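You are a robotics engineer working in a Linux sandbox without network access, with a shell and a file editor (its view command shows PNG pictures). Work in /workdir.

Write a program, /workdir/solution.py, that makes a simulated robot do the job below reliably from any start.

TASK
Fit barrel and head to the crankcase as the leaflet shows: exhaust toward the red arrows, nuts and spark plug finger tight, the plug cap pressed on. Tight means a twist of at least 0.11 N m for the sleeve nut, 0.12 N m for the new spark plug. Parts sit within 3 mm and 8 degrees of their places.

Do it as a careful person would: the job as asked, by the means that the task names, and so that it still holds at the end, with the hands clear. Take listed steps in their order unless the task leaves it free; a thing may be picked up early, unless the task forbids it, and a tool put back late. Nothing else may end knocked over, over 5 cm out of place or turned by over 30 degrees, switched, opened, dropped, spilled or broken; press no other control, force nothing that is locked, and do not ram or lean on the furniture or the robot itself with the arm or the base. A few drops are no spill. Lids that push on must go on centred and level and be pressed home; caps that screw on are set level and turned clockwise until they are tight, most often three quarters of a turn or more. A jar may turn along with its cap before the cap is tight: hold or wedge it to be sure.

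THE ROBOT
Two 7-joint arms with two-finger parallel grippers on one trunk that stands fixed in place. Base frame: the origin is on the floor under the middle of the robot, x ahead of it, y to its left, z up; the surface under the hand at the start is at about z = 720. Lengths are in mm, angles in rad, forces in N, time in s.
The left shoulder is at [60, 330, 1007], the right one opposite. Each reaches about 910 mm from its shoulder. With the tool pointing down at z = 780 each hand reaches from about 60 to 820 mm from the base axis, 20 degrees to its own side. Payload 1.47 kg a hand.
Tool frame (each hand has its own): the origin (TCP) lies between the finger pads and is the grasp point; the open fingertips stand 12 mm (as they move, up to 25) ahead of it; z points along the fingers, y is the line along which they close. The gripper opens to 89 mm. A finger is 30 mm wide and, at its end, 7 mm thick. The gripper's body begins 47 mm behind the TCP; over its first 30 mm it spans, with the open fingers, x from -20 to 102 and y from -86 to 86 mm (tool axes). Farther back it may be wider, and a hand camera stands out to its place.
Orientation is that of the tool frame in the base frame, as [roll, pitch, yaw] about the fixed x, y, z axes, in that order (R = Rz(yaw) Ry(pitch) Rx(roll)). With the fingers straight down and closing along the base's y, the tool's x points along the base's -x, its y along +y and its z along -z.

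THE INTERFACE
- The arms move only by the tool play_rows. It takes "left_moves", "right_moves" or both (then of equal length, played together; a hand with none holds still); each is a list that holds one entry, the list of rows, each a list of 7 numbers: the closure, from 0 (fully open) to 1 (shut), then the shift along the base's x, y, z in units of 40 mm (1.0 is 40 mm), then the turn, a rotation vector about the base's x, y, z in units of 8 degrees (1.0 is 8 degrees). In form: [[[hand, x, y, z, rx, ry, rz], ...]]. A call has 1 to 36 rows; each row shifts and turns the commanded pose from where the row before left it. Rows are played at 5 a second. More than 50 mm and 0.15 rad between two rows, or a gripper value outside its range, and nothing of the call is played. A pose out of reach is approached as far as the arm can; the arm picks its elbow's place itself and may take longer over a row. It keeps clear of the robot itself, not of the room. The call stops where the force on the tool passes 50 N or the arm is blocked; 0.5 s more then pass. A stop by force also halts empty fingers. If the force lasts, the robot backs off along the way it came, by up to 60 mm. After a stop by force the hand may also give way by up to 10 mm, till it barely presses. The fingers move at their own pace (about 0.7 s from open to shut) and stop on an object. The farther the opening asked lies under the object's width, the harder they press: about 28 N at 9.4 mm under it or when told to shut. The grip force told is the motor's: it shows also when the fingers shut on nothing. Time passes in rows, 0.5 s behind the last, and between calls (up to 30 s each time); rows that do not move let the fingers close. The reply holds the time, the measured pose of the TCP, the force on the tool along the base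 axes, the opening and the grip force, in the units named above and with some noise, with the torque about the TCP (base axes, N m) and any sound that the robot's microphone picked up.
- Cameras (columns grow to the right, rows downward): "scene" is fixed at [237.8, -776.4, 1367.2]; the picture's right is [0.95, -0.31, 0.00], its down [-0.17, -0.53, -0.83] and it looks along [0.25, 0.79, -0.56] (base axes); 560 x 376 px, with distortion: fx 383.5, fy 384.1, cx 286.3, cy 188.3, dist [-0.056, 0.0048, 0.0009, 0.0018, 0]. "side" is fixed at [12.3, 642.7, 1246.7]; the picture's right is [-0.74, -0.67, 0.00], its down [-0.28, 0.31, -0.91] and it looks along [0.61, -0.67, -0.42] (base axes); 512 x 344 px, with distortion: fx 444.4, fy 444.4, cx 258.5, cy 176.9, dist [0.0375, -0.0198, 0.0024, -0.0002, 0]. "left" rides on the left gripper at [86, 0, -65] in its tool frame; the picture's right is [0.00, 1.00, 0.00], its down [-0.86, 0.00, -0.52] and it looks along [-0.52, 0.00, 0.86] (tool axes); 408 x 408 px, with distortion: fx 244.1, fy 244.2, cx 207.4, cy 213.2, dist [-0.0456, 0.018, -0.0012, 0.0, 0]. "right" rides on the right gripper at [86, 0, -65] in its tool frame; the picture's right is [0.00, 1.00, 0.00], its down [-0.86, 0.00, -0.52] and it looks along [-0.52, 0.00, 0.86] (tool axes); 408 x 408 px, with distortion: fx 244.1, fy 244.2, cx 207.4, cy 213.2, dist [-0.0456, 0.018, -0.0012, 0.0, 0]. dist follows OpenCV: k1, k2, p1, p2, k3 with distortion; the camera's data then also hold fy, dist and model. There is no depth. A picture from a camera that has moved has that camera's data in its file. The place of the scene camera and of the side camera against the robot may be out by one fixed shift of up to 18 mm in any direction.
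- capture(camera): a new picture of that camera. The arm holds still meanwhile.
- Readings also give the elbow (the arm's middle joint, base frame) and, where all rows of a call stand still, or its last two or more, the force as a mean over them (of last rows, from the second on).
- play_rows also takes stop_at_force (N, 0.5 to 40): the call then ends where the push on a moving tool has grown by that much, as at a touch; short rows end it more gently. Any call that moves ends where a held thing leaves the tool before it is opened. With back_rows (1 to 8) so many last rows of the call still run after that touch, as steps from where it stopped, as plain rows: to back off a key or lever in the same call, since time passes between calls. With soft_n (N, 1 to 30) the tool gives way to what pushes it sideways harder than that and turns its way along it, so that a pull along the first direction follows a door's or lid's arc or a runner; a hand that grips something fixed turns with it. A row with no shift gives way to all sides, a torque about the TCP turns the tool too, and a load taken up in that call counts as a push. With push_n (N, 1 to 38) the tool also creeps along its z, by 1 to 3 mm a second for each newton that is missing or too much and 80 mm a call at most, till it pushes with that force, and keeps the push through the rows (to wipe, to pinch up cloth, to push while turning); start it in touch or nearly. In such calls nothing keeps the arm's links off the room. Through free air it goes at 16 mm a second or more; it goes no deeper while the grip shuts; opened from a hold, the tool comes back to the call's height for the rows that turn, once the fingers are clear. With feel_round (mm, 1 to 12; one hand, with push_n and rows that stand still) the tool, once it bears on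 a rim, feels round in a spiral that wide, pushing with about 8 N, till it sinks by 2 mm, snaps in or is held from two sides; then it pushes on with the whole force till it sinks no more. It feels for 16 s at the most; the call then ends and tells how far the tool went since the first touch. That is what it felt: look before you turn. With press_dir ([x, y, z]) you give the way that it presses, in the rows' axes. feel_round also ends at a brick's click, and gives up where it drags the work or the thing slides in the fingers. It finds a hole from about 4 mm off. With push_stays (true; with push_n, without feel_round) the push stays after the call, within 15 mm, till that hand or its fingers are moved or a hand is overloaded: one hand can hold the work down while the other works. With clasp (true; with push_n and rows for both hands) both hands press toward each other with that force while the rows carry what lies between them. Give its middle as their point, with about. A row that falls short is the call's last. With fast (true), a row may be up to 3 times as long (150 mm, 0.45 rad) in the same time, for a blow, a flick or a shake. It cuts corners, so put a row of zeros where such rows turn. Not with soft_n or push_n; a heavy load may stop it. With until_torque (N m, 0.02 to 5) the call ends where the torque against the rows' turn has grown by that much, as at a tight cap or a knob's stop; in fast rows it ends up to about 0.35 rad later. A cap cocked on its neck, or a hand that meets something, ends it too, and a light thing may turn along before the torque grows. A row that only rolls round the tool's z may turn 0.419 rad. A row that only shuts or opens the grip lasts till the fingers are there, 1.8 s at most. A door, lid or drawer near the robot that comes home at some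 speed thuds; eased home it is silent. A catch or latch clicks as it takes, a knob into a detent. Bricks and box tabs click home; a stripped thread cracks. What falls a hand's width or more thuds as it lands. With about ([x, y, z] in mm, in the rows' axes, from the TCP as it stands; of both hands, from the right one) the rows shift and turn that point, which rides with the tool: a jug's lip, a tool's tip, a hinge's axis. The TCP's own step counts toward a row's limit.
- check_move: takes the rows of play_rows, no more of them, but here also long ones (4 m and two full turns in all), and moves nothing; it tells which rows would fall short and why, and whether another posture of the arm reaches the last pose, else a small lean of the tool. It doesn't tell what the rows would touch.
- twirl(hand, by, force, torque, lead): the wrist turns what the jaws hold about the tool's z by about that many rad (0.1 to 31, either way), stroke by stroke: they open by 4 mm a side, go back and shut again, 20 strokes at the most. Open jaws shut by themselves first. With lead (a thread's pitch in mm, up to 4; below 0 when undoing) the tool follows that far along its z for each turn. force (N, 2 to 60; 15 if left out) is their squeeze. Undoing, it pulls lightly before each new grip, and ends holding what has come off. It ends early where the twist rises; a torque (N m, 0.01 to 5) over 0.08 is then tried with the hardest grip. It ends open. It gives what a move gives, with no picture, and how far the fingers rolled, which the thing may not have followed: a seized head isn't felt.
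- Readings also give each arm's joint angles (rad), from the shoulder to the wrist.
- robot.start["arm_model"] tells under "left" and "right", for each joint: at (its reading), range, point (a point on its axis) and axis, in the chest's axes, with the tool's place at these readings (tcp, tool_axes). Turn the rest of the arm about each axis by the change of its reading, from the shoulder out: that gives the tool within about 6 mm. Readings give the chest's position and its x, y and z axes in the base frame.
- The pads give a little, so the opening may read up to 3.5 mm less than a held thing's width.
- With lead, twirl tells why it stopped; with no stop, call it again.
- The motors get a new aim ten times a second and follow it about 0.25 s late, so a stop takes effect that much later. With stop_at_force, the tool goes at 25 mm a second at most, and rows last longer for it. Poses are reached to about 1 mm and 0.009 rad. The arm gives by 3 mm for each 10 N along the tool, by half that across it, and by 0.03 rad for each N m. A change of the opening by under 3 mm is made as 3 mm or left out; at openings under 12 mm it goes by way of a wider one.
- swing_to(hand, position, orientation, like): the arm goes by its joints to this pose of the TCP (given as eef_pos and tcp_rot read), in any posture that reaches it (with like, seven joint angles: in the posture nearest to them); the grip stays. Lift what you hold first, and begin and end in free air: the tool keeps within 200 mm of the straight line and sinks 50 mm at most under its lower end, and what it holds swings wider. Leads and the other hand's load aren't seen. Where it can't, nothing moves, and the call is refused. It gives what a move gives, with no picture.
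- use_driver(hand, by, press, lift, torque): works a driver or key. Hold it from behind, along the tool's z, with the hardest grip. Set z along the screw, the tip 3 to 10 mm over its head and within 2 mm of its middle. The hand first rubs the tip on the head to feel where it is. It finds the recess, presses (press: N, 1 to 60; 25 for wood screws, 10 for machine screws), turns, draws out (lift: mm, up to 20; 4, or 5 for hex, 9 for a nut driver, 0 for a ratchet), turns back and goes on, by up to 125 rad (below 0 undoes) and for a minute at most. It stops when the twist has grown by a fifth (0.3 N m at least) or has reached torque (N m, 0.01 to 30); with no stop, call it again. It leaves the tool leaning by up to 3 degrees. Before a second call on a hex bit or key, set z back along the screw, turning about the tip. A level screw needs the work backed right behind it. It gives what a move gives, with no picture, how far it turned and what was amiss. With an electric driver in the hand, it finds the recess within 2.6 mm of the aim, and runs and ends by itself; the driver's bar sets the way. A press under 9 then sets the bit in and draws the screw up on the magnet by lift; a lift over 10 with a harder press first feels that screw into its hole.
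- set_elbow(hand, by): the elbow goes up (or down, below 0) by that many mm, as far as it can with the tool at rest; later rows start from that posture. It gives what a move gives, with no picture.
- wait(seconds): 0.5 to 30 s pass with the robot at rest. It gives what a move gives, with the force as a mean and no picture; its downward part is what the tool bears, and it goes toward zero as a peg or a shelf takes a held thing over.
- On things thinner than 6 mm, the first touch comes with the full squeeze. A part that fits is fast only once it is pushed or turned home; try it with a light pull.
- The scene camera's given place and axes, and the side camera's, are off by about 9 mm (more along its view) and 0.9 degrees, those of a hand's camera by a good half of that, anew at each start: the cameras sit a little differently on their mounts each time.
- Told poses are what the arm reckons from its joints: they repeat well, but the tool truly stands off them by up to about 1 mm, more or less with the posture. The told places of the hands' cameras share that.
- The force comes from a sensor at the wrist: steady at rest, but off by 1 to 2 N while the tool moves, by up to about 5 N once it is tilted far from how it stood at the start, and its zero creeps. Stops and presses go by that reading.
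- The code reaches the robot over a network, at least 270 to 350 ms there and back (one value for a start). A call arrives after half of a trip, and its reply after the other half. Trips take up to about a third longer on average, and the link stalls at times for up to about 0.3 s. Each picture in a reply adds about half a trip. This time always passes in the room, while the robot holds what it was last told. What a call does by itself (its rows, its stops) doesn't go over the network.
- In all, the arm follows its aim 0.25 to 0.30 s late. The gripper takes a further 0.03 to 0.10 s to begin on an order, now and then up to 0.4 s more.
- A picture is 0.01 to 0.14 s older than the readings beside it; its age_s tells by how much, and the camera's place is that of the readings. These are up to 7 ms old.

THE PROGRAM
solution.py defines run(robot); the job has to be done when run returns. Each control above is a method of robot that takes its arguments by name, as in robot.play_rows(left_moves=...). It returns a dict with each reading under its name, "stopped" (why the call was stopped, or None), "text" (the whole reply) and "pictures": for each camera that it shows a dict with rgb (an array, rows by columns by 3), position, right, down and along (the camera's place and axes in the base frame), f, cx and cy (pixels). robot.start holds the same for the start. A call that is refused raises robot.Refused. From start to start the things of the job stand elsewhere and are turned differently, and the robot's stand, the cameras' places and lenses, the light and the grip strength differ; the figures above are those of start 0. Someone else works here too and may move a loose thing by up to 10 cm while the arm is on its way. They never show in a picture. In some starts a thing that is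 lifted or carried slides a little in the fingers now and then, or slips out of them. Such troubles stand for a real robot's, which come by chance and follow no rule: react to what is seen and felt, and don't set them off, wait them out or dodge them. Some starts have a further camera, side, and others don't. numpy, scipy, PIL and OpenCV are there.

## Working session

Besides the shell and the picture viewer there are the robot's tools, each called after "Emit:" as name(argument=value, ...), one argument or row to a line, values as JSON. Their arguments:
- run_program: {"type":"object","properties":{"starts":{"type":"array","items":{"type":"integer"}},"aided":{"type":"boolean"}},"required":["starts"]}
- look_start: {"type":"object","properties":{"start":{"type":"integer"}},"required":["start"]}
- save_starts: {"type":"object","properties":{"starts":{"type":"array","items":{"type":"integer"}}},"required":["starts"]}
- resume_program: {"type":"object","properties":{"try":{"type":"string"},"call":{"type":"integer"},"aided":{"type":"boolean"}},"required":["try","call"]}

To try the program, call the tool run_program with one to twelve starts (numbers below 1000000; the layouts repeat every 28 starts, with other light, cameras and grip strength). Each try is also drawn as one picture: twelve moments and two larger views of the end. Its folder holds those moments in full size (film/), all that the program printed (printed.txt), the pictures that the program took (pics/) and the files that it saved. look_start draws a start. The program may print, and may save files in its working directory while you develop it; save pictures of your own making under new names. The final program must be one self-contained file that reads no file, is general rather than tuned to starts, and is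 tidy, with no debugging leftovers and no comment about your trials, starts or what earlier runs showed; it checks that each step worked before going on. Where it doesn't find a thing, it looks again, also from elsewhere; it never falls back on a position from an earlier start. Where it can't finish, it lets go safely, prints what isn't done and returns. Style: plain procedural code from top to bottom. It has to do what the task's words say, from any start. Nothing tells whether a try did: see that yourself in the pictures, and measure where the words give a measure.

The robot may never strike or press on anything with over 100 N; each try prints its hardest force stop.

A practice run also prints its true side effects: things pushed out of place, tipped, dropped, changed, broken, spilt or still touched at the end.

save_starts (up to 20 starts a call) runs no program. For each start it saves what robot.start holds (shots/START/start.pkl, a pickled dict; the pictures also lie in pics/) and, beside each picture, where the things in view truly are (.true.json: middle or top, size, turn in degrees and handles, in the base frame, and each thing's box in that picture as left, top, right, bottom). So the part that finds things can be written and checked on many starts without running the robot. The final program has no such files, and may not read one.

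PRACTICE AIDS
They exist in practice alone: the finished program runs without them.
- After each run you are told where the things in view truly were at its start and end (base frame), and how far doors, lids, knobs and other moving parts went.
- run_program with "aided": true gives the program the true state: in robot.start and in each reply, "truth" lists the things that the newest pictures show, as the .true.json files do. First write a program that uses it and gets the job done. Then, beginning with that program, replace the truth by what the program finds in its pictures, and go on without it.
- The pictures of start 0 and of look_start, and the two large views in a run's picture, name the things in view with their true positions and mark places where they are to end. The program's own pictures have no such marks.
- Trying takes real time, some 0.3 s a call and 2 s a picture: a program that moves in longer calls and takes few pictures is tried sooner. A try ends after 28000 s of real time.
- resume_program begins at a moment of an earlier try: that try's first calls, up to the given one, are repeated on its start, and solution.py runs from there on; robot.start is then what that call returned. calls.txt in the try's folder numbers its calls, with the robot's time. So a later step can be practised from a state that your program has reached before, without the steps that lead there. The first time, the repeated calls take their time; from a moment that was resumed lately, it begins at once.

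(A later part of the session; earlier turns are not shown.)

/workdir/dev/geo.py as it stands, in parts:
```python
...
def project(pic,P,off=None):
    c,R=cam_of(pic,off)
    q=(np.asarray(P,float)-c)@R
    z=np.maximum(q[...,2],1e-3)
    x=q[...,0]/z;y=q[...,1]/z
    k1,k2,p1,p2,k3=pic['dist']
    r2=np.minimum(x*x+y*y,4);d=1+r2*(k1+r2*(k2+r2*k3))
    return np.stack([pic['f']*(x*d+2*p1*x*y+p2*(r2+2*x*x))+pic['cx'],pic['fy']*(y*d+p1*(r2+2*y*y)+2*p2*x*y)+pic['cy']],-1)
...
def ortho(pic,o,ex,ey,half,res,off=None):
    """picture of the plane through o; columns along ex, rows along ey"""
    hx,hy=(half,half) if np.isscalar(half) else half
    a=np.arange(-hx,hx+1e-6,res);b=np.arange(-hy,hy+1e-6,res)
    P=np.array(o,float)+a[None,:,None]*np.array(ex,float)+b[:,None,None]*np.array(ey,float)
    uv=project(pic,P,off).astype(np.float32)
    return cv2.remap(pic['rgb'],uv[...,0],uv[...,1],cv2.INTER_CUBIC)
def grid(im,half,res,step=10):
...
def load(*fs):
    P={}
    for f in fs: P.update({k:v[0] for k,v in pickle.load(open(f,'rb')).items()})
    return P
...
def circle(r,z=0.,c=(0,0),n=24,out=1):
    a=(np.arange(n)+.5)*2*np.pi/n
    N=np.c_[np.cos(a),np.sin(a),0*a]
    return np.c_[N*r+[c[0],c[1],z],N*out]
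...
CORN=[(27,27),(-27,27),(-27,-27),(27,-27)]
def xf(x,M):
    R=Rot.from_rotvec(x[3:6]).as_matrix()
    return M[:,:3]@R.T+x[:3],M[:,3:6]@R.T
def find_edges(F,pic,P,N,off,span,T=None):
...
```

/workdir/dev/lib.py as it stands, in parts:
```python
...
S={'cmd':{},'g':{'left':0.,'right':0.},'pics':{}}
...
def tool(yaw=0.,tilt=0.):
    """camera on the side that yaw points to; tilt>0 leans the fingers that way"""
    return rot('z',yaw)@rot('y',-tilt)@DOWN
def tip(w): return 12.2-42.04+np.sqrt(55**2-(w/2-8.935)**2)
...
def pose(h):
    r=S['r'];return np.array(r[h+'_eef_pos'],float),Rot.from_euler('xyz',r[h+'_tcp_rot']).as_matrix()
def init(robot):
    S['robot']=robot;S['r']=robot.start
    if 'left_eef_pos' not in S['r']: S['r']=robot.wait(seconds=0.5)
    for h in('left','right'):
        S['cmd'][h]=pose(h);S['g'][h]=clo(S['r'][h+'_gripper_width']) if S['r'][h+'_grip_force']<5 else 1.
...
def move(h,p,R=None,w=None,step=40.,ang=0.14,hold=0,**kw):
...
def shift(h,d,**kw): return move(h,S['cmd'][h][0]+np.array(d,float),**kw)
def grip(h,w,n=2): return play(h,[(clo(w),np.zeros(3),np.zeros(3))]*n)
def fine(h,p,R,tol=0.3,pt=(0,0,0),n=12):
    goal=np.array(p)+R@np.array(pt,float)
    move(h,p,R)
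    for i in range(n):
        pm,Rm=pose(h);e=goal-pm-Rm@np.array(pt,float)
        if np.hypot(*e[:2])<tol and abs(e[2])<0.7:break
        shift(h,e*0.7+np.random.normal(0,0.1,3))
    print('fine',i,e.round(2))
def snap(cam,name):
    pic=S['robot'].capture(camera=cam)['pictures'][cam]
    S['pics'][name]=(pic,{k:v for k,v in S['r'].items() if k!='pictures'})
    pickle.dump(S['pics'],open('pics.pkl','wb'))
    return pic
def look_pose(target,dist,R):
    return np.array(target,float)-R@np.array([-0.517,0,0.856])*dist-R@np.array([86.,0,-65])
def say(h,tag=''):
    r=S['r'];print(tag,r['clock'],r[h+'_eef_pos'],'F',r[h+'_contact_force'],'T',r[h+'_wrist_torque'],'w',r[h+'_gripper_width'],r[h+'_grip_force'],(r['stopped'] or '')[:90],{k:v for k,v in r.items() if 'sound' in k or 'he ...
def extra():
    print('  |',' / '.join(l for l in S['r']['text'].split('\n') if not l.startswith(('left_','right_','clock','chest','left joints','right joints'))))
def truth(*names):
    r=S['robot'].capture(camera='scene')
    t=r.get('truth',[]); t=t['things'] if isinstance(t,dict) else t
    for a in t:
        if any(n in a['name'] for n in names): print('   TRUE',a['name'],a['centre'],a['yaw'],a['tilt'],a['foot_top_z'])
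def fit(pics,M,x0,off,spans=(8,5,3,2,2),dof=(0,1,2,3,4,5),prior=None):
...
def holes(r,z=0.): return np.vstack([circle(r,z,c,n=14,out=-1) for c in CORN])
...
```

View /tmp/a.png

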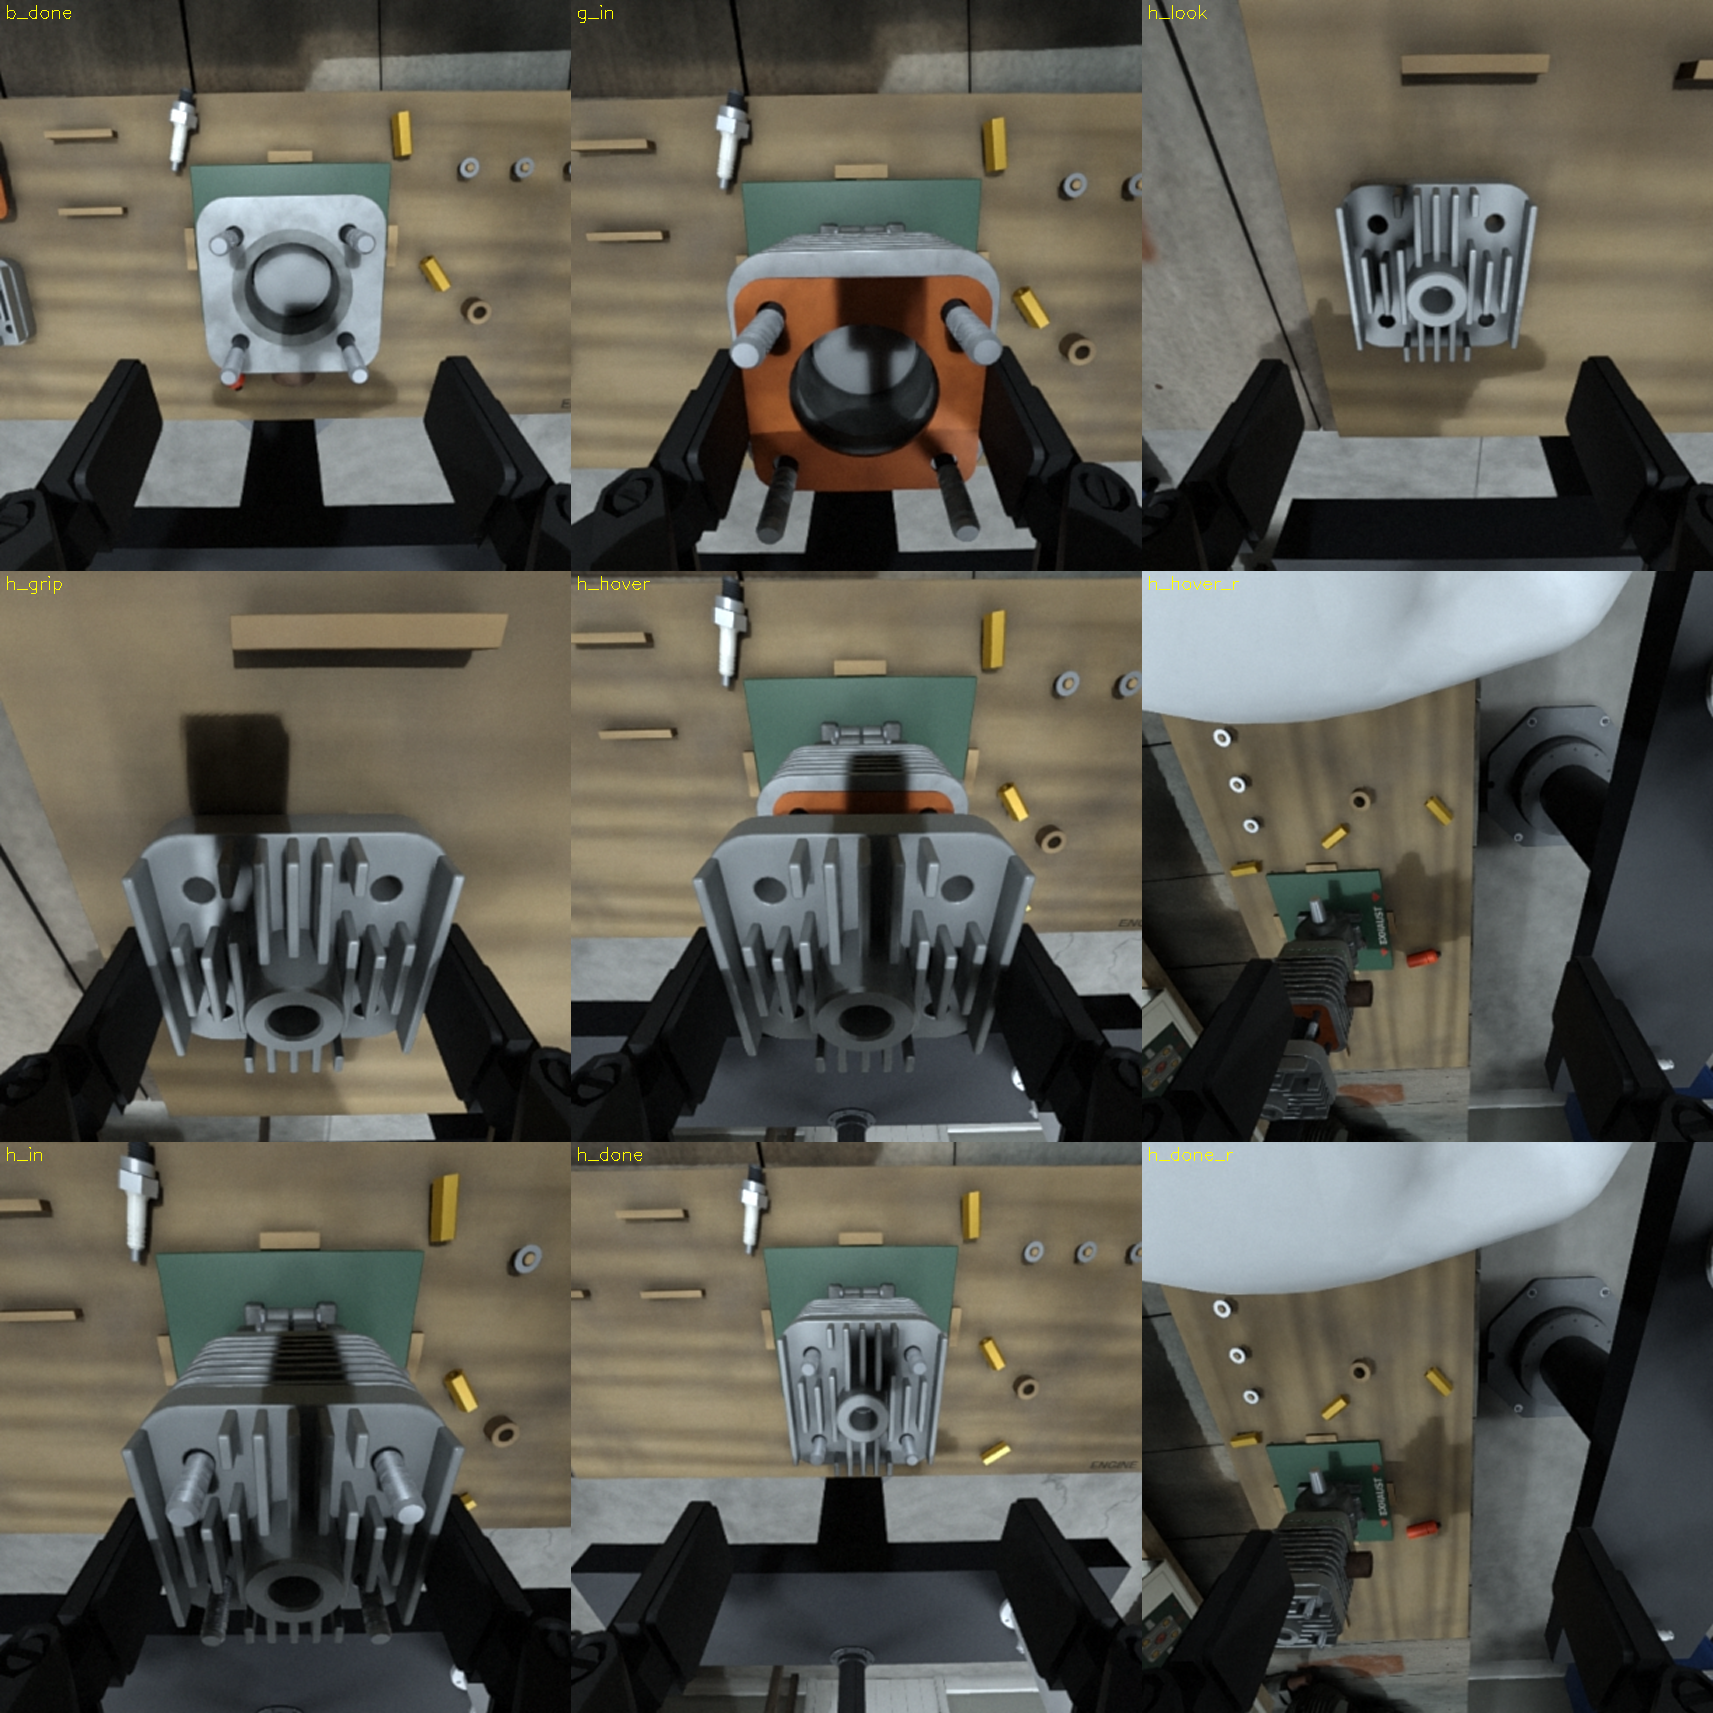

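```bash
cd /workdir/dev; cat > m5.py <<'E'
from lib import *
P=load('../runs/011_start0/pics.pkl','../runs/004_start0/pics.pkl')
off=np.load('off0_left.npy')
ims=[]
for n,z in (('h_look',27.5),('h_grip',27.5),('head_top',27.5),('h_look',13.8)):
    ims.append(grid(ortho(P[n],[492.9,291.1,732+z],[1,0,0],[0,-1,0],55,0.14,off),55,0.14,10))
cv2.imwrite('/tmp/a.png',np.vstack([np.hstack(ims[:2]),np.hstack(ims[2:])]))
E
python3 m5.py
```

```text
(no output)
```

View /tmp/a.png

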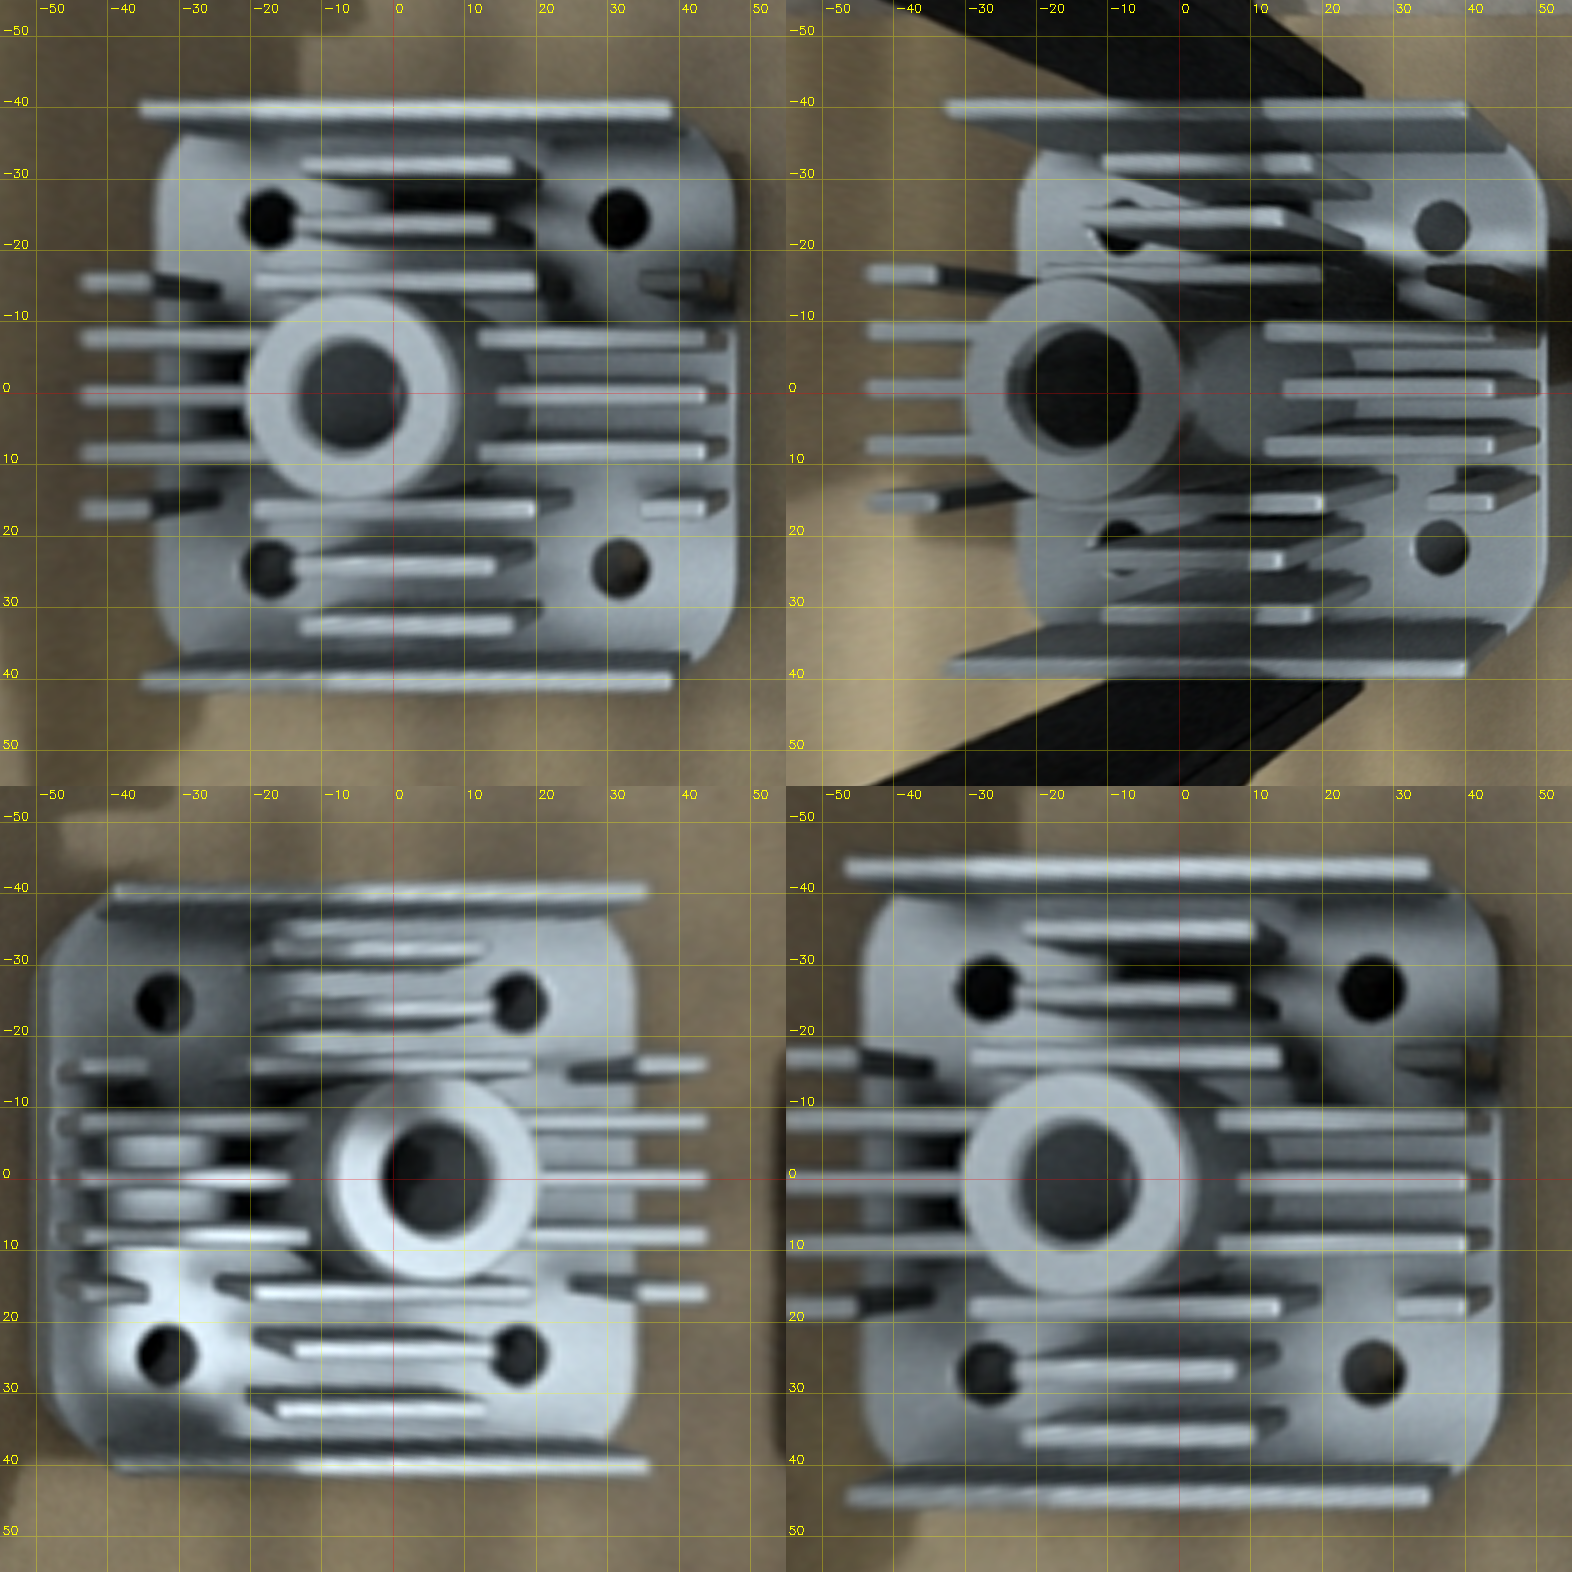

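```bash
cd /workdir/dev; cat >> lib.py <<'E'

def seg(a,b,N,n):
    t=(np.arange(n)+.5)/n
    return np.c_[np.array(a,float)+t[:,None]*(np.array(b,float)-a),np.tile(N,(n,1))]
def fin(x0,x1,y,z,t=1.4,d=4):
    n=max(2,int((x1-x0)/d))
    return np.vstack([seg([x0+1,y+t,z],[x1-1,y+t,z],[0,1,0],n),seg([x0+1,y-t,z],[x1-1,y-t,z],[0,-1,0],n),[[x0,y,z,-1,0,0],[x1,y,z,1,0,0]]])
def pfit(pics,model,p0,x0,off,spans=(3,2,2,2),dof=(0,1,5)):
    p=np.array(p0,float);x=np.array(x0,float);dof=list(dof)
    for span in spans:
        E=[]
        for pic in pics:
            F=np.sqrt(pic['rgb'].astype(np.float32).mean(2))
            e,n,g=find_edges(F,pic,*xf(x,model(p)),off,span)
            E.append((pic,e,n,g>0.3*np.percentile(g,70)+1e-6))
        def res(y):
            z=x.copy();z[dof]=y[:len(dof)];P=xf(z,model(y[len(dof):]))[0]
            return np.concatenate([((project(pic,P,off)-e)*n).sum(1)[ok] for pic,e,n,ok in E]+[0.05*(y[len(dof):]-p0)])
        s=least_squares(res,np.r_[x[dof],p],loss='cauchy',f_scale=span/8,x_scale='jac');x[dof]=s.x[:len(dof)];p=s.x[len(dof):]
    return x,p,np.median(np.abs(s.fun))
E
cat > m6.py <<'E'
from lib import *
np.set_printoptions(precision=2,suppress=True,linewidth=150)
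P=load('../runs/011_start0/pics.pkl','../runs/004_start0/pics.pkl')
off=np.load('off0_left.npy')
def fin2(x0,x1,y,z,t,n):
    return np.vstack([seg([x0+1,y+t,z],[x1-1,y+t,z],[0,1,0],n),seg([x0+1,y-t,z],[x1-1,y-t,z],[0,-1,0],n),[[x0,y,z,-1,0,0],[x1,y,z,1,0,0]]*3])
def model(p):
    y1,y2,y3,y4,y5,z1,z4,z5,t,xo,x2,x2b,x3,x4,x5,rb,rh,zb,zp,rs,xp=p
    o=[]
    for s in(1,-1):
        for y in(0,y1,-y1): o.append(fin2(*sorted([s*22,s*xo]),y,z1,t,5)[:-6]);o.append([[s*xo,y,z1,s,0,0]]*3)
        o+=[fin2(-x2,x2,s*y2,z1,t,6),fin2(x2b,xo,s*y2,z1,t,2),fin2(-xo,-x2b,s*y2,z1,t,2),fin2(-x3,x3,s*y3,z1,t,6),fin2(-x4,x4,s*y4,z4,t,6),fin2(-x5,x5,s*y5,z5,t,12)]
        for u in (1,-1): o.append(seg([s*xp,u*20,zp],[s*xp,u*29,zp],[s,0,0],4))
    return np.vstack(o+[circle(rb,zb),circle(rh,zb,out=-1),holes(rs,zp)])
p0=np.array([8,16,24,33,41,27.5,24.5,24.5,1.4,43.5,19.5,34.5,14,15,38,13.7,7.1,37.5,13.8,4.3,44.8])
for names in (['h_look','head_top','head_top2'],['h_look','head_top']):
    x,p,m=pfit([P[n] for n in names],model,p0,[492.9,291.1,732,0,0,0],off)
    print(x,m);print(dict(zip('y1,y2,y3,y4,y5,z1,z4,z5,t,xo,x2,x2b,x3,x4,x5,rb,rh,zb,zp,rs,xp'.split(','),p.round(2).tolist())))
E
python3 m6.py
```

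```text
[493.05 291.05 732.     0.     0.     0.  ] 0.2370400475330538
{'y1': 7.98, 'y2': 15.87, 'y3': 23.81, 'y4': 32.85, 'y5': 40.84, 'z1': 27.59, 'z4': 24.18, 'z5': 24.46, 't': 1.19, 'xo': 43.68, 'x2': 19.79, 'x2b': 33.99, 'x3': 14.16, 'x4': 15.14, 'x5': 38.01, 'rb': 13.78, 'rh': 7.2, 'zb': 37.21, 'zp': 13.64, 'rs': 4.31, 'xp': 44.79}
[493.   290.95 732.     0.     0.     0.  ] 0.1611799706989502
{'y1': 7.95, 'y2': 15.88, 'y3': 23.78, 'y4': 32.78, 'y5': 40.86, 'z1': 27.6, 'z4': 24.41, 'z5': 24.39, 't': 1.2, 'xo': 43.68, 'x2': 19.85, 'x2b': 33.92, 'x3': 14.22, 'x4': 15.31, 'x5': 38.07, 'rb': 13.66, 'rh': 7.15, 'zb': 37.2, 'zp': 13.64, 'rs': 4.33, 'xp': 44.78}
```

```bash
cd /workdir/dev; cat >> lib.py <<'E'

def head_model():
    o=[]
    for s in(1,-1):
        for y in(0,7.96,-7.96): o+=[fin(*sorted([s*22,s*43.7]),y,27.6,1.2)[:-2],[[s*43.7,y,27.6,s,0,0]]]
        o+=[fin(-19.8,19.8,s*15.9,27.6,1.2),fin(34,43.7,s*15.9,27.6,1.2),fin(-43.7,-34,s*15.9,27.6,1.2),fin(-14.2,14.2,s*23.8,27.6,1.2),fin(-15.2,15.2,s*32.8,24.4,1.2),fin(-38,38,s*40.85,24.4,1.2,6)]
    return np.vstack(o+[circle(13.7,37.2,n=40),circle(7.15,37.2,n=30,out=-1)])
HEAD=head_model()
BOSS=np.vstack([circle(13.7,37.2,n=40),circle(7.15,37.2,n=30,out=-1)])
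def bundle(pics,M,x0,off0,spans=(4,3,2,2),dof=(0,1,2,5)):
    x=np.array(x0,float);off=np.array(off0,float);dof=list(dof)
    for span in spans:
        E=[]
        for pic in pics:
            F=np.sqrt(pic['rgb'].astype(np.float32).mean(2))
            e,n,g=find_edges(F,pic,*xf(x,M),off,span)
            E.append((pic,e,n,g>0.3*np.percentile(g,70)+1e-6))
        def res(y):
            z=x.copy();z[dof]=y[6:];P=xf(z,M)[0]
            return np.concatenate([((project(pic,P,y[:6])-e)*n).sum(1)[ok] for pic,e,n,ok in E]+[y[:3]/10,y[3:6]/0.02])
        s=least_squares(res,np.r_[off,x[dof]],loss='cauchy',f_scale=span/6,x_scale='jac');off=s.x[:6];x[dof]=s.x[6:]
    return x,off,np.median(np.abs(s.fun))
def euler(R): return [float(v) for v in Rot.from_matrix(R).as_euler('xyz')]
def swing(h,p,R,like=None):
    kw={} if like is None else {'like':[float(v) for v in like]}
    r=S['r']=S['robot'].swing_to(hand=h,position=[float(v) for v in p],orientation=euler(R),**kw)
    S['cmd'][h]=(np.array(p,float),R) if not r['stopped'] else pose(h)
    return r
def draw(pic,P,off,out=None,sc=3,im=None,col=(0,0,255)):
    if im is None: im=cv2.resize(pic['rgb'][:,:,::-1],None,fx=sc,fy=sc,interpolation=cv2.INTER_CUBIC)
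    for u,v in (project(pic,P,off)+.5)*sc-.5:
        if abs(u)<1e4 and abs(v)<1e4: cv2.circle(im,(int(round(u)),int(round(v))),1,col,-1)
    if out: cv2.imwrite(out,im)
    return im
E
cd ..; cat > solution.py <<'E'
import sys; sys.path.insert(0,'/workdir/dev')
from lib import *
def run(robot):
    init(robot)
    move('left',[400,300,1080],tool(0,0))
    h='right'
    print(S['r']['right_joint angles'])
    swing(h,[400,-250,1050],tool(0,0),like=[1.119,-0.527,-0.426,1.974,-0.211,1.655,0.7]);print(S['r']['right_joint angles'],S['r']['text'])
    C=np.array([543.5,-25,930])
    for i,(yaw,tilt,d,dy) in enumerate([(30,15,170,0),(-40,10,170,0),(-100,0,170,0),(30,0,220,30),(100,10,160,0),(160,0,170,0),(30,30,160,-30)]):
        R=tool(yaw,tilt)
        move(h,look_pose(C,d,R)+R@[0,dy,0],R,hold=1);snap(h,'c%d'%i);say(h)
    R=tool(0,15)
    move(h,[560,-250,1000],R)
    move(h,look_pose([613,-185,743],140,R),R,hold=1);snap(h,'w0')
    R=tool(35,20)
    move(h,look_pose([516,-165,739],150,R),R,hold=1);snap(h,'n0')
    R=tool(35,55)
    move(h,look_pose([516,-165,739],170,R),R,hold=1);snap(h,'n1');say(h)
E
```

```text
(no output)
```

Emit:
resume_program(
  try="011_start0",
  call=162,
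  aided=true,
)

```text
start 0: the program ran to its end; ended at 256 s after 23 calls; force stops 0; side effects: none; picture: runs/012_start0/film.png
truly, at the start (base frame, mm): base gasket middle [613.0, 160.0, 745.0], turned -90.0 degrees; cylinder barrel middle [404.0, 154.0, 773.0], turned -66.0 degrees; head gasket middle [613.0, 275.0, 745.0], turned -90.0 degrees; finned head middle [493.0, 290.0, 751.0], turned -90.0 degrees; washer middle [613.0, -185.0, 743.0], turned -90.0 degrees; washer middle [613.0, -235.0, 743.0], turned -90.0 degrees; washer middle [613.0, -285.0, 743.0], turned -90.0 degrees; washer middle [613.0, -335.0, 743.0], turned -90.0 degrees; sleeve nut middle [389.0, -192.0, 739.0], turned -153.0 degrees; sleeve nut middle [516.0, -165.0, 739.0], turned -55.0 degrees; sleeve nut middle [528.0, -404.0, 739.0], turned 65.0 degrees; sleeve nut middle [641.0, -124.0, 739.0], turned -85.0 degrees; new spark plug middle [646.0, 70.0, 742.0], turned 164.0 degrees; plug cap middle [419.0, 38.0, 742.0], turned -164.0 degrees; crankcase middle [543.0, -25.0, 835.0], turned -90.0 degrees
truly, at the end (base frame, mm): base gasket middle [543.0, -25.0, 829.0], turned -90.0 degrees; cylinder barrel middle [531.0, -25.0, 860.0], turned -90.0 degrees; head gasket middle [544.0, -25.0, 902.0], turned -90.0 degrees; finned head middle [544.0, -25.0, 922.0], turned -90.0 degrees; washer middle [613.0, -185.0, 743.0], turned -90.0 degrees; washer middle [613.0, -235.0, 743.0], turned -90.0 degrees; washer middle [613.0, -285.0, 743.0], turned -90.0 degrees; washer middle [613.0, -335.0, 743.0], turned -90.0 degrees; sleeve nut middle [389.0, -192.0, 739.0], turned -135.0 degrees; sleeve nut middle [516.0, -165.0, 739.0], turned -49.0 degrees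; sleeve nut middle [528.0, -404.0, 739.0], turned 52.0 degrees; sleeve nut middle [641.0, -124.0, 739.0], turned -72.0 degrees; new spark plug middle [646.0, 70.0, 742.0], turned 165.0 degrees; plug cap middle [419.0, 40.0, 742.0], turned 107.0 degrees; engine board middle [513.0, -25.0, 734.0], turned -90.0 degrees; crankcase middle [543.0, -25.0, 835.0], turned -90.0 degrees
[2.674, -1.834, -0.417, 2.019, -1.213, 2.71, -3.067]
[1.042, -0.571, -0.623, 2.213, -0.325, 1.419, 0.553] clock: 220.2
left_eef_pos: [400.9, 299.0, 1080.0]
left_tcp_rot: [3.14, 0.0, 0.003]
left_contact_force: [0.2, 0.2, 0.0]
left_wrist_torque: [-0.02, 0.04, -0.01]
left_gripper_width: 88.8
left_grip_force: 0.0
left_joint angles: [0.937, -0.602, -0.613, 2.142, -0.33, 1.515, 0.435]
left_elbow: [7.0, 453.1, 1273.1]
right_eef_pos: [400.3, -250.2, 1050.0]
right_tcp_rot: [3.14, 0.002, -0.003]
right_contact_force: [0.1, 0.3, 0.6]
right_wrist_torque: [-0.06, -0.01, 0.0]
right_gripper_width: 88.8
right_grip_force: 0.1
right_joint angles: [1.042, -0.571, -0.623, 2.213, -0.325, 1.419, 0.553]
right_elbow: [25.1, -451.0, 1276.1]
chest position: [-0.0, -0.1, 1006.9]
chest axes: [[1.0, 0.0, -0.0001], [0.0, 1.0, 0.0], [0.0001, 0.0, 1.0]]
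 222.7 [526.6, -34.0, 1008.1] F [0.4, 0.0, 0.7] T [-0.02, 0.07, 0.0] w 88.8 0.1  {}
 226.0 [533.6, -16.9, 1009.4] F [0.4, 0.0, 0.4] T [-0.01, 0.05, -0.01] w 88.8 0.1  {}
 229.1 [543.2, -26.4, 1010.7] F [0.1, -0.1, 0.1] T [0.01, 0.0, 0.0] w 88.8 0.0  {}
 234.0 [582.0, -37.4, 1053.2] F [0.1, 0.2, 0.6] T [-0.04, 0.0, -0.01] w 88.8 0.0  {}
 237.3 [546.1, -41.1, 999.5] F [0.0, 0.1, 0.4] T [-0.02, -0.02, 0.0] w 88.8 0.2  {}
 240.4 [540.8, -24.2, 1010.7] F [0.0, 0.3, 0.3] T [-0.04, -0.01, -0.01] w 88.8 0.0  {}
 245.2 [493.2, -19.7, 990.1] F [-0.1, 0.0, 1.2] T [-0.05, 0.06, -0.01] w 88.8 0.2  {}
 255.4 [461.9, -203.9, 786.7] F [-0.2, 0.5, 1.9] T [-0.19, 0.17, -0.08] w 88.8 0.1  {}
```

```bash
cd /workdir/dev; cat > m7.py <<'E'
from lib import *
np.set_printoptions(precision=2,suppress=True,linewidth=150)
P=load('../runs/012_start0/pics.pkl')
pics=[P['c%d'%i] for i in range(7)]
x,off,m=bundle(pics,BOSS,[543.5,-25,903,0,0,0],np.zeros(6),spans=(12,8,6,4,3),dof=(0,1,2));print(x,off[:3],np.degrees(off[3:]),m)
x,off,m=bundle(pics,HEAD,x,off);print(x[:3],np.degrees(x[3:]),off[:3],np.degrees(off[3:]),m)
np.save('off0_right.npy',off)
for p in pics:
    y,m,f=fit([p],HEAD,x,off,spans=(3,2,2),dof=(0,1,2,5));print(y[:3],np.degrees(y[5]),m,f)
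ims=[draw(P[n],xf(x,HEAD)[0],off,sc=1.5) for n in ('c0','c3','c6','w0','n0','n1')]
cv2.imwrite('/tmp/a.png',np.vstack([np.hstack(ims[:3]),np.hstack(ims[3:])]))
W=np.vstack([circle(8.5,n=24)])
print(pfit([P['w0']],lambda p:np.vstack([circle(p[0],n=24),circle(p[1],n=20,out=-1)]),[8.5,4.2],[613,-185,743.6,0,0,0],off,dof=(0,1)))
E
python3 m7.py
```

```text
[542.54 -25.45 902.62   0.     0.     0.  ] [ 2.88 -2.72 -0.99] [ 0.75  0.32 -0.39] 0.2833193366003681
[542.42 -25.48 903.24] [0.   0.   0.34] [ 3.25 -3.1  -1.36] [ 0.46  0.21 -0.15] 0.3045101036494313
[542.28 -25.47 902.96] 0.338938430491356 0.20371766938103042 0.7721518987341772
[542.39 -25.58 903.42] 0.28823471650483395 0.23624971480115925 0.7056962025316456
[542.36 -25.63 903.43] 0.21406644947498987 0.37963372732238626 0.6360759493670886
[542.49 -25.5  903.33] 0.3516813945092686 0.17906367688807884 0.7056962025316456
[542.57 -25.43 903.04] 0.32922359115040944 0.324385525446456 0.5411392405063291
[543.02 -25.63 902.91] 0.37878610023092735 0.28230615346831245 0.5632911392405063
[541.96 -25.53 903.13] 0.3122494654626096 0.32442012068111514 0.5474683544303798
(array([ 611.04, -185.71,  743.6 ,    0.  ,    0.  ,    0.  ]), array([8.37, 4.41]), np.float64(0.09778822087989869))
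```

View /tmp/a.png

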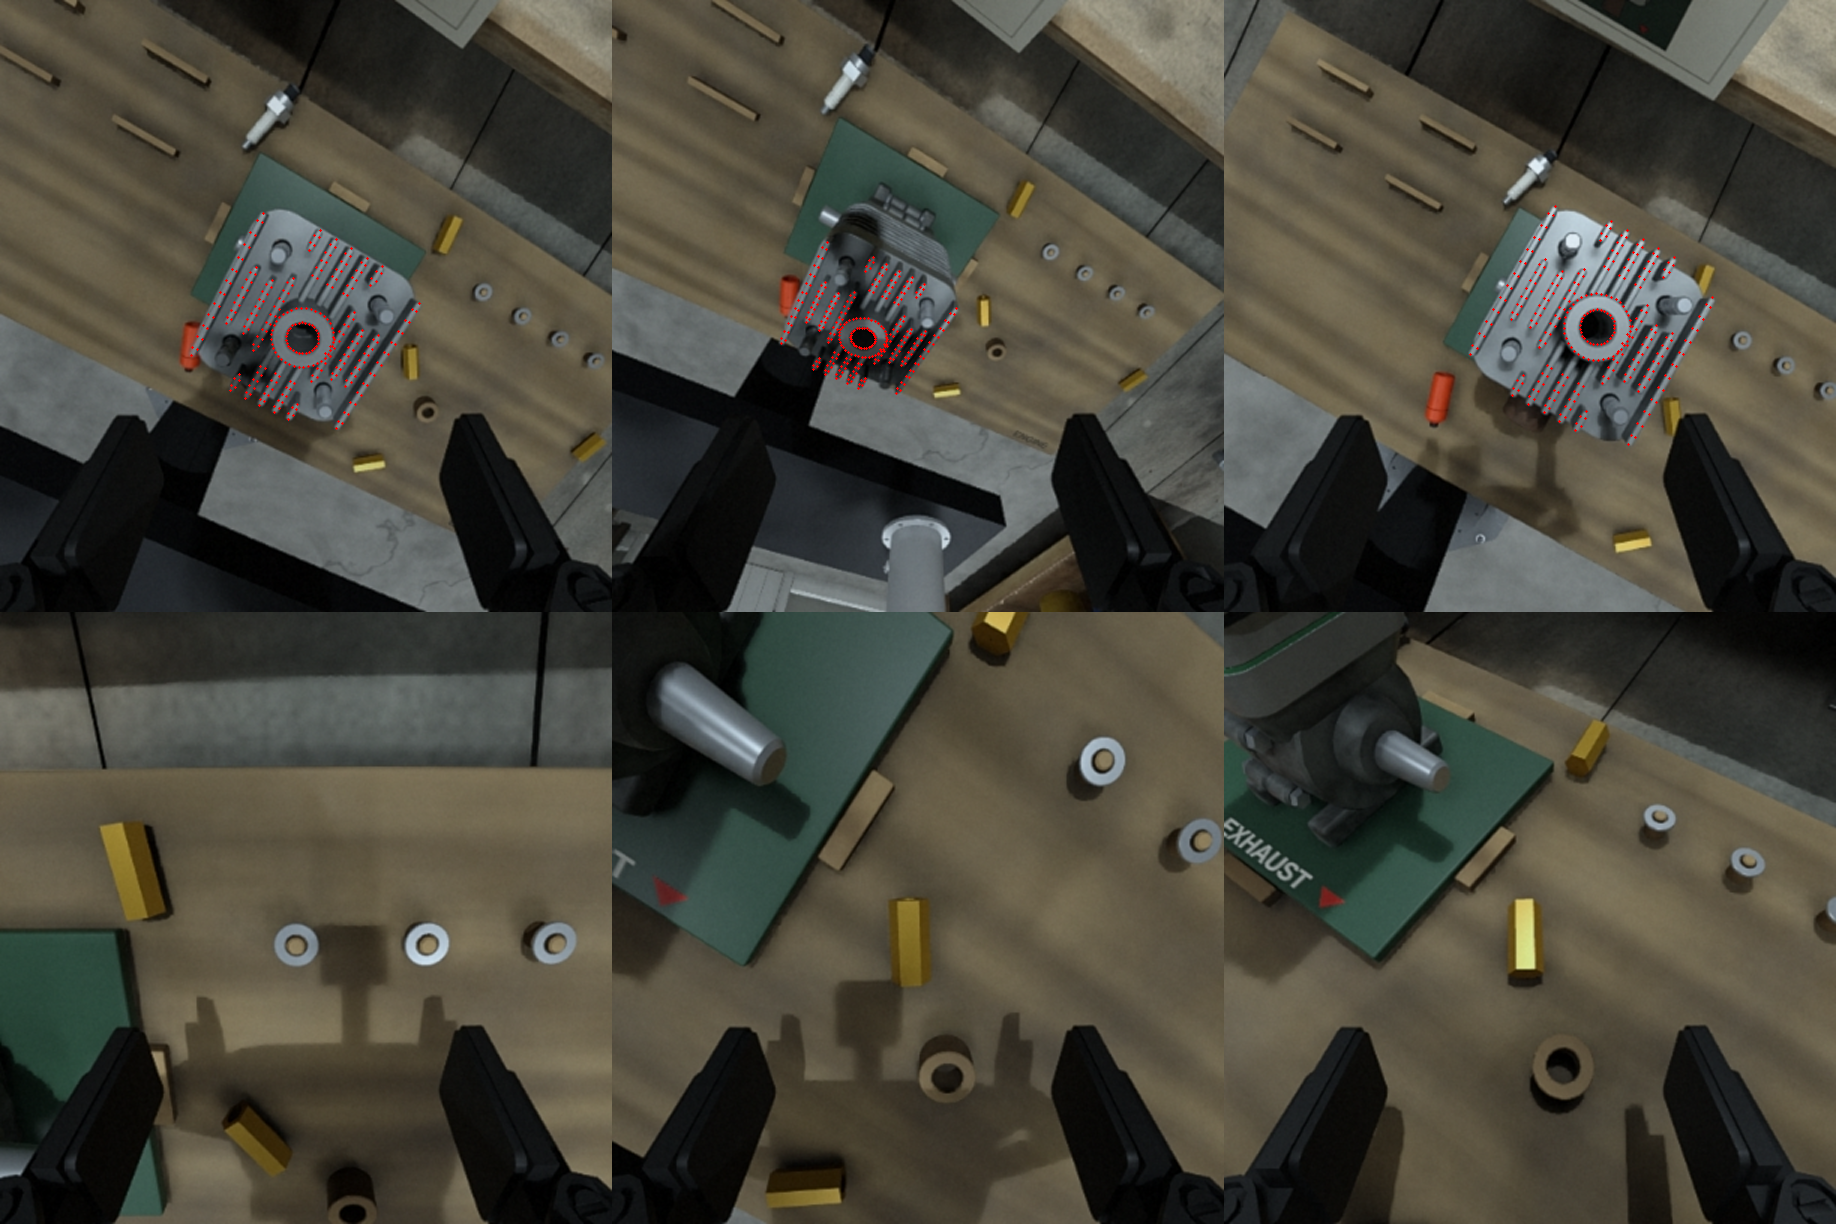

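```bash
cd /workdir; tail -2 runs/012_start0/calls.txt; cat > solution.py <<'E'
import sys; sys.path.insert(0,'/workdir/dev')
from lib import *
W=np.vstack([circle(8.4,n=24),circle(4.4,n=16,out=-1)])
def run(robot):
    init(robot)
    off=np.load('/workdir/dev/off0_right.npy')
    h='right'
    move(h,[480,-250,860],tool(0,0))
    C=np.array([542.42,-25.48,0])
    for k,(y,(sx,sy),yaw,tilt) in enumerate(zip((-185,-235,-285,-335),CORN,(0,0,0,0),(0,0,15,15))):
        R=tool(yaw,tilt)
        G=np.array([612,y-.5,743.6])
        gp=np.array([0,0,tip(17)-3]) if tilt==0 else np.array([-7,0,tip(17)-3.5])
        move(h,G-R@gp+[0,0,100],R,w=30)
        move(h,G-R@gp+[0,0,15],R,hold=1)
        x,m,f=fit([snap(h,'w%d_look'%k)],W,[*G,0,0,0],off,dof=(0,1));print(x[:3],m,f)
        G=x[:3]
        fine(h,G-R@gp,R,tol=.5)
        grip(h,12,3);say(h,'grip')
        shift(h,[0,0,15],step=5,hold=1);say(h,'lift');truth('washer') if k==0 else 0
        x,m,f=fit([snap(h,'w%d_lift'%k)],W,[*(G+[0,0,15]),0,0,0],off,dof=(0,1));print(x[:3],m,f)
        p,Rm=pose(h);inh=Rm.T@(x[:3]-p);print('inh',inh,gp)
        shift(h,[0,0,220]);T=C+[sx,sy,942]
        fine(h,T-R@inh,R,pt=inh,tol=.4)
        pic=snap(h,'w%d_hover'%k)
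        x,m,f=fit([pic],HEAD,[*C[:2],903,0,0,0.006],off,spans=(3,2,2),dof=(0,1,2,5));print('head',x[:3],m,f)
        shift(h,[0,0,-12],step=1,stop_at_force=3);say(h,'down');p,Rm=pose(h);print('washer at',p+Rm@inh)
        snap(h,'w%d_down'%k)
        grip(h,24,3);extra();shift(h,[0,0,50],step=10);truth('washer');snap(h,'w%d_done'%k)
        move(h,[600,y-50,990],R)
    for i,(yaw,tilt) in enumerate([(-25,0),(-25,55)]):
        R=tool(yaw,tilt)
        move(h,look_pose([528,-404,739],170,R),R,hold=1);snap(h,'n%d'%i);say(h)
E
```

```text
184 255.4 s play_rows
185 255.7 s capture
```

Emit:
resume_program(
  try="012_start0",
  call=185,
  aided=true,
)

```text
start 0: the program ran to its end; ended at 430 s after 146 calls; force stops 1, the hardest at 56 N; side effects: none; picture: runs/013_start0/film.png
truly, at the start (base frame, mm): base gasket middle [613.0, 160.0, 745.0], turned -90.0 degrees; cylinder barrel middle [404.0, 154.0, 773.0], turned -66.0 degrees; head gasket middle [613.0, 275.0, 745.0], turned -90.0 degrees; finned head middle [493.0, 290.0, 751.0], turned -90.0 degrees; washer middle [613.0, -185.0, 743.0], turned -90.0 degrees; washer middle [613.0, -235.0, 743.0], turned -90.0 degrees; washer middle [613.0, -285.0, 743.0], turned -90.0 degrees; washer middle [613.0, -335.0, 743.0], turned -90.0 degrees; sleeve nut middle [389.0, -192.0, 739.0], turned -153.0 degrees; sleeve nut middle [516.0, -165.0, 739.0], turned -55.0 degrees; sleeve nut middle [528.0, -404.0, 739.0], turned 65.0 degrees; sleeve nut middle [641.0, -124.0, 739.0], turned -85.0 degrees; new spark plug middle [646.0, 70.0, 742.0], turned 164.0 degrees; plug cap middle [419.0, 38.0, 742.0], turned -164.0 degrees; crankcase middle [543.0, -25.0, 835.0], turned -90.0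 degrees
truly, at the end (base frame, mm): base gasket middle [541.0, -26.0, 834.0], turned -94.0 degrees; cylinder barrel middle [530.0, -24.0, 865.0], turned -94.0 degrees; finned head middle [544.0, -23.0, 927.0], turned -94.0 degrees; washer middle [577.0, -73.0, 748.0], turned -92.0 degrees; washer middle [492.0, 87.0, 733.0], turned -3.0 degrees; washer middle [518.0, -90.0, 751.0], turned -73.0 degrees; sleeve nut middle [389.0, -191.0, 739.0], turned -137.0 degrees; sleeve nut middle [516.0, -164.0, 739.0], turned -50.0 degrees; sleeve nut middle [528.0, -403.0, 739.0], turned 53.0 degrees; sleeve nut middle [641.0, -123.0, 739.0], turned -74.0 degrees; new spark plug middle [646.0, 70.0, 742.0], turned 165.0 degrees; plug cap middle [418.0, 41.0, 742.0], turned 107.0 degrees; brake drum middle [762.0, -441.0, 738.0], turned -90.0 degrees; clutch cover middle [506.0, -717.0, 740.0], turned -90.0 degrees; crankcase middle [541.0, -26.0, 840.0], turned -94.0 degrees; engine board middle [513.0, -24.0, 734.0], turned -90.0 degrees
, 748.0] -92.0 3 [747.0, 750.0]
   TRUE washer [492.0, 86.0, 733.0] -3.0 0 [732.0, 734.0]
   TRUE washer [613.0, -285.0, 743.0] -90.0 0 [742.0, 744.0]
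   TRUE washer [613.0, -335.0, 743.0] -90.0 0 [742.0, 744.0]
[ 611.24939247 -285.69371478  743.6       ] 0.13090699254820565 0.85
fine 11 [-0.29  0.41  0.73]
grip 363.5 [612.6, -284.8, 766.7] F [-0.1, 0.1, 0.3] T [-0.01, -0.01, -0.01] w 16.8 16.8  {}
lift 365.1 [612.1, -285.5, 781.9] F [0.0, 0.0, 0.6] T [-0.01, 0.02, -0.01] w 16.8 16.5  {}
[ 611.32585207 -286.79917247  758.6       ] 0.2185494871295206 0.475
inh [-6.85211645  1.30669846 22.2826882 ] [-7.          0.         21.65827975]
fine 8 [ 0.07 -0.18 -0.14]
head [542.13414732 -25.57416509 902.36520612] 0.9384918367163829 0.13291139240506328
down 380.4 [517.6, -56.2, 963.8] F [0.2, -10.0, 0.8] T [-0.27, 0.0, 0.05] w 16.8 16.3 stopped in row 5 (right hand): the force on the tool changed by as much as was asked; the  {}
washer at [516.84425681 -58.40762981 940.56785897]
  | heard: thud / stops so far: 1, the hardest at 56 N
   TRUE washer [577.0, -73.0, 748.0] -92.0 3 [747.0, 750.0]
   TRUE washer [492.0, 87.0, 733.0] -3.0 0 [732.0, 734.0]
   TRUE washer [517.0, -90.0, 751.0] -73.0 3 [749.0, 752.0]
   TRUE washer [613.0, -334.0, 743.0] -90.0 0 [742.0, 744.0]
[ 611.29957989 -335.16234252  743.6       ] 0.14960597672161774 0.875
fine 3 [-0.34 -0.36 -0.27]
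grip 398.0 [612.6, -335.1, 766.5] F [0.4, 0.0, 0.3] T [0.0, 0.03, -0.01] w 16.8 16.5  {}
lift 399.6 [612.9, -335.3, 781.6] F [0.1, -0.1, 0.9] T [0.0, 0.05, -0.01] w 16.8 16.1  {}
[ 611.3513818  -336.31315061  758.6       ] 0.19821778115487407 0.525
inh [-7.47487491  1.02607414 21.80591914] [-7.          0.         21.65827975]
fine 9 [ 0.09 -0.18 -0.42]
head [540.22602272 -24.6649836  902.10232963] 0.7334957929451622 0.17405063291139242
down 416.1 [572.0, -51.4, 964.2] F [-0.2, -0.2, 0.7] T [0.02, -0.01, 0.01] w 16.3 15.7 stopped in row 4 (right hand): the force on the tool changed by as much as was asked; the  {}
washer at [570.34000277 -52.35271085 941.20518659]
  | stops so far: 1, the hardest at 56 N
   TRUE washer [577.0, -73.0, 748.0] -92.0 3 [747.0, 750.0]
   TRUE washer [492.0, 87.0, 733.0] -3.0 0 [732.0, 734.0]
   TRUE washer [518.0, -90.0, 751.0] -73.0 3 [749.0, 752.0]
   TRUE washer [570.0, -52.0, 923.0] -107.0 3 [921.0, 925.0]
 425.5 [529.5, -404.6, 819.5] F [-0.2, -0.2, 0.1] T [0.02, -0.04, 0.0] w 24.0 0.1  {}
 429.1 [469.5, -376.4, 786.6] F [0.5, 0.1, 1.5] T [0.06, 0.21, -0.05] w 24.0 0.0  {}
```

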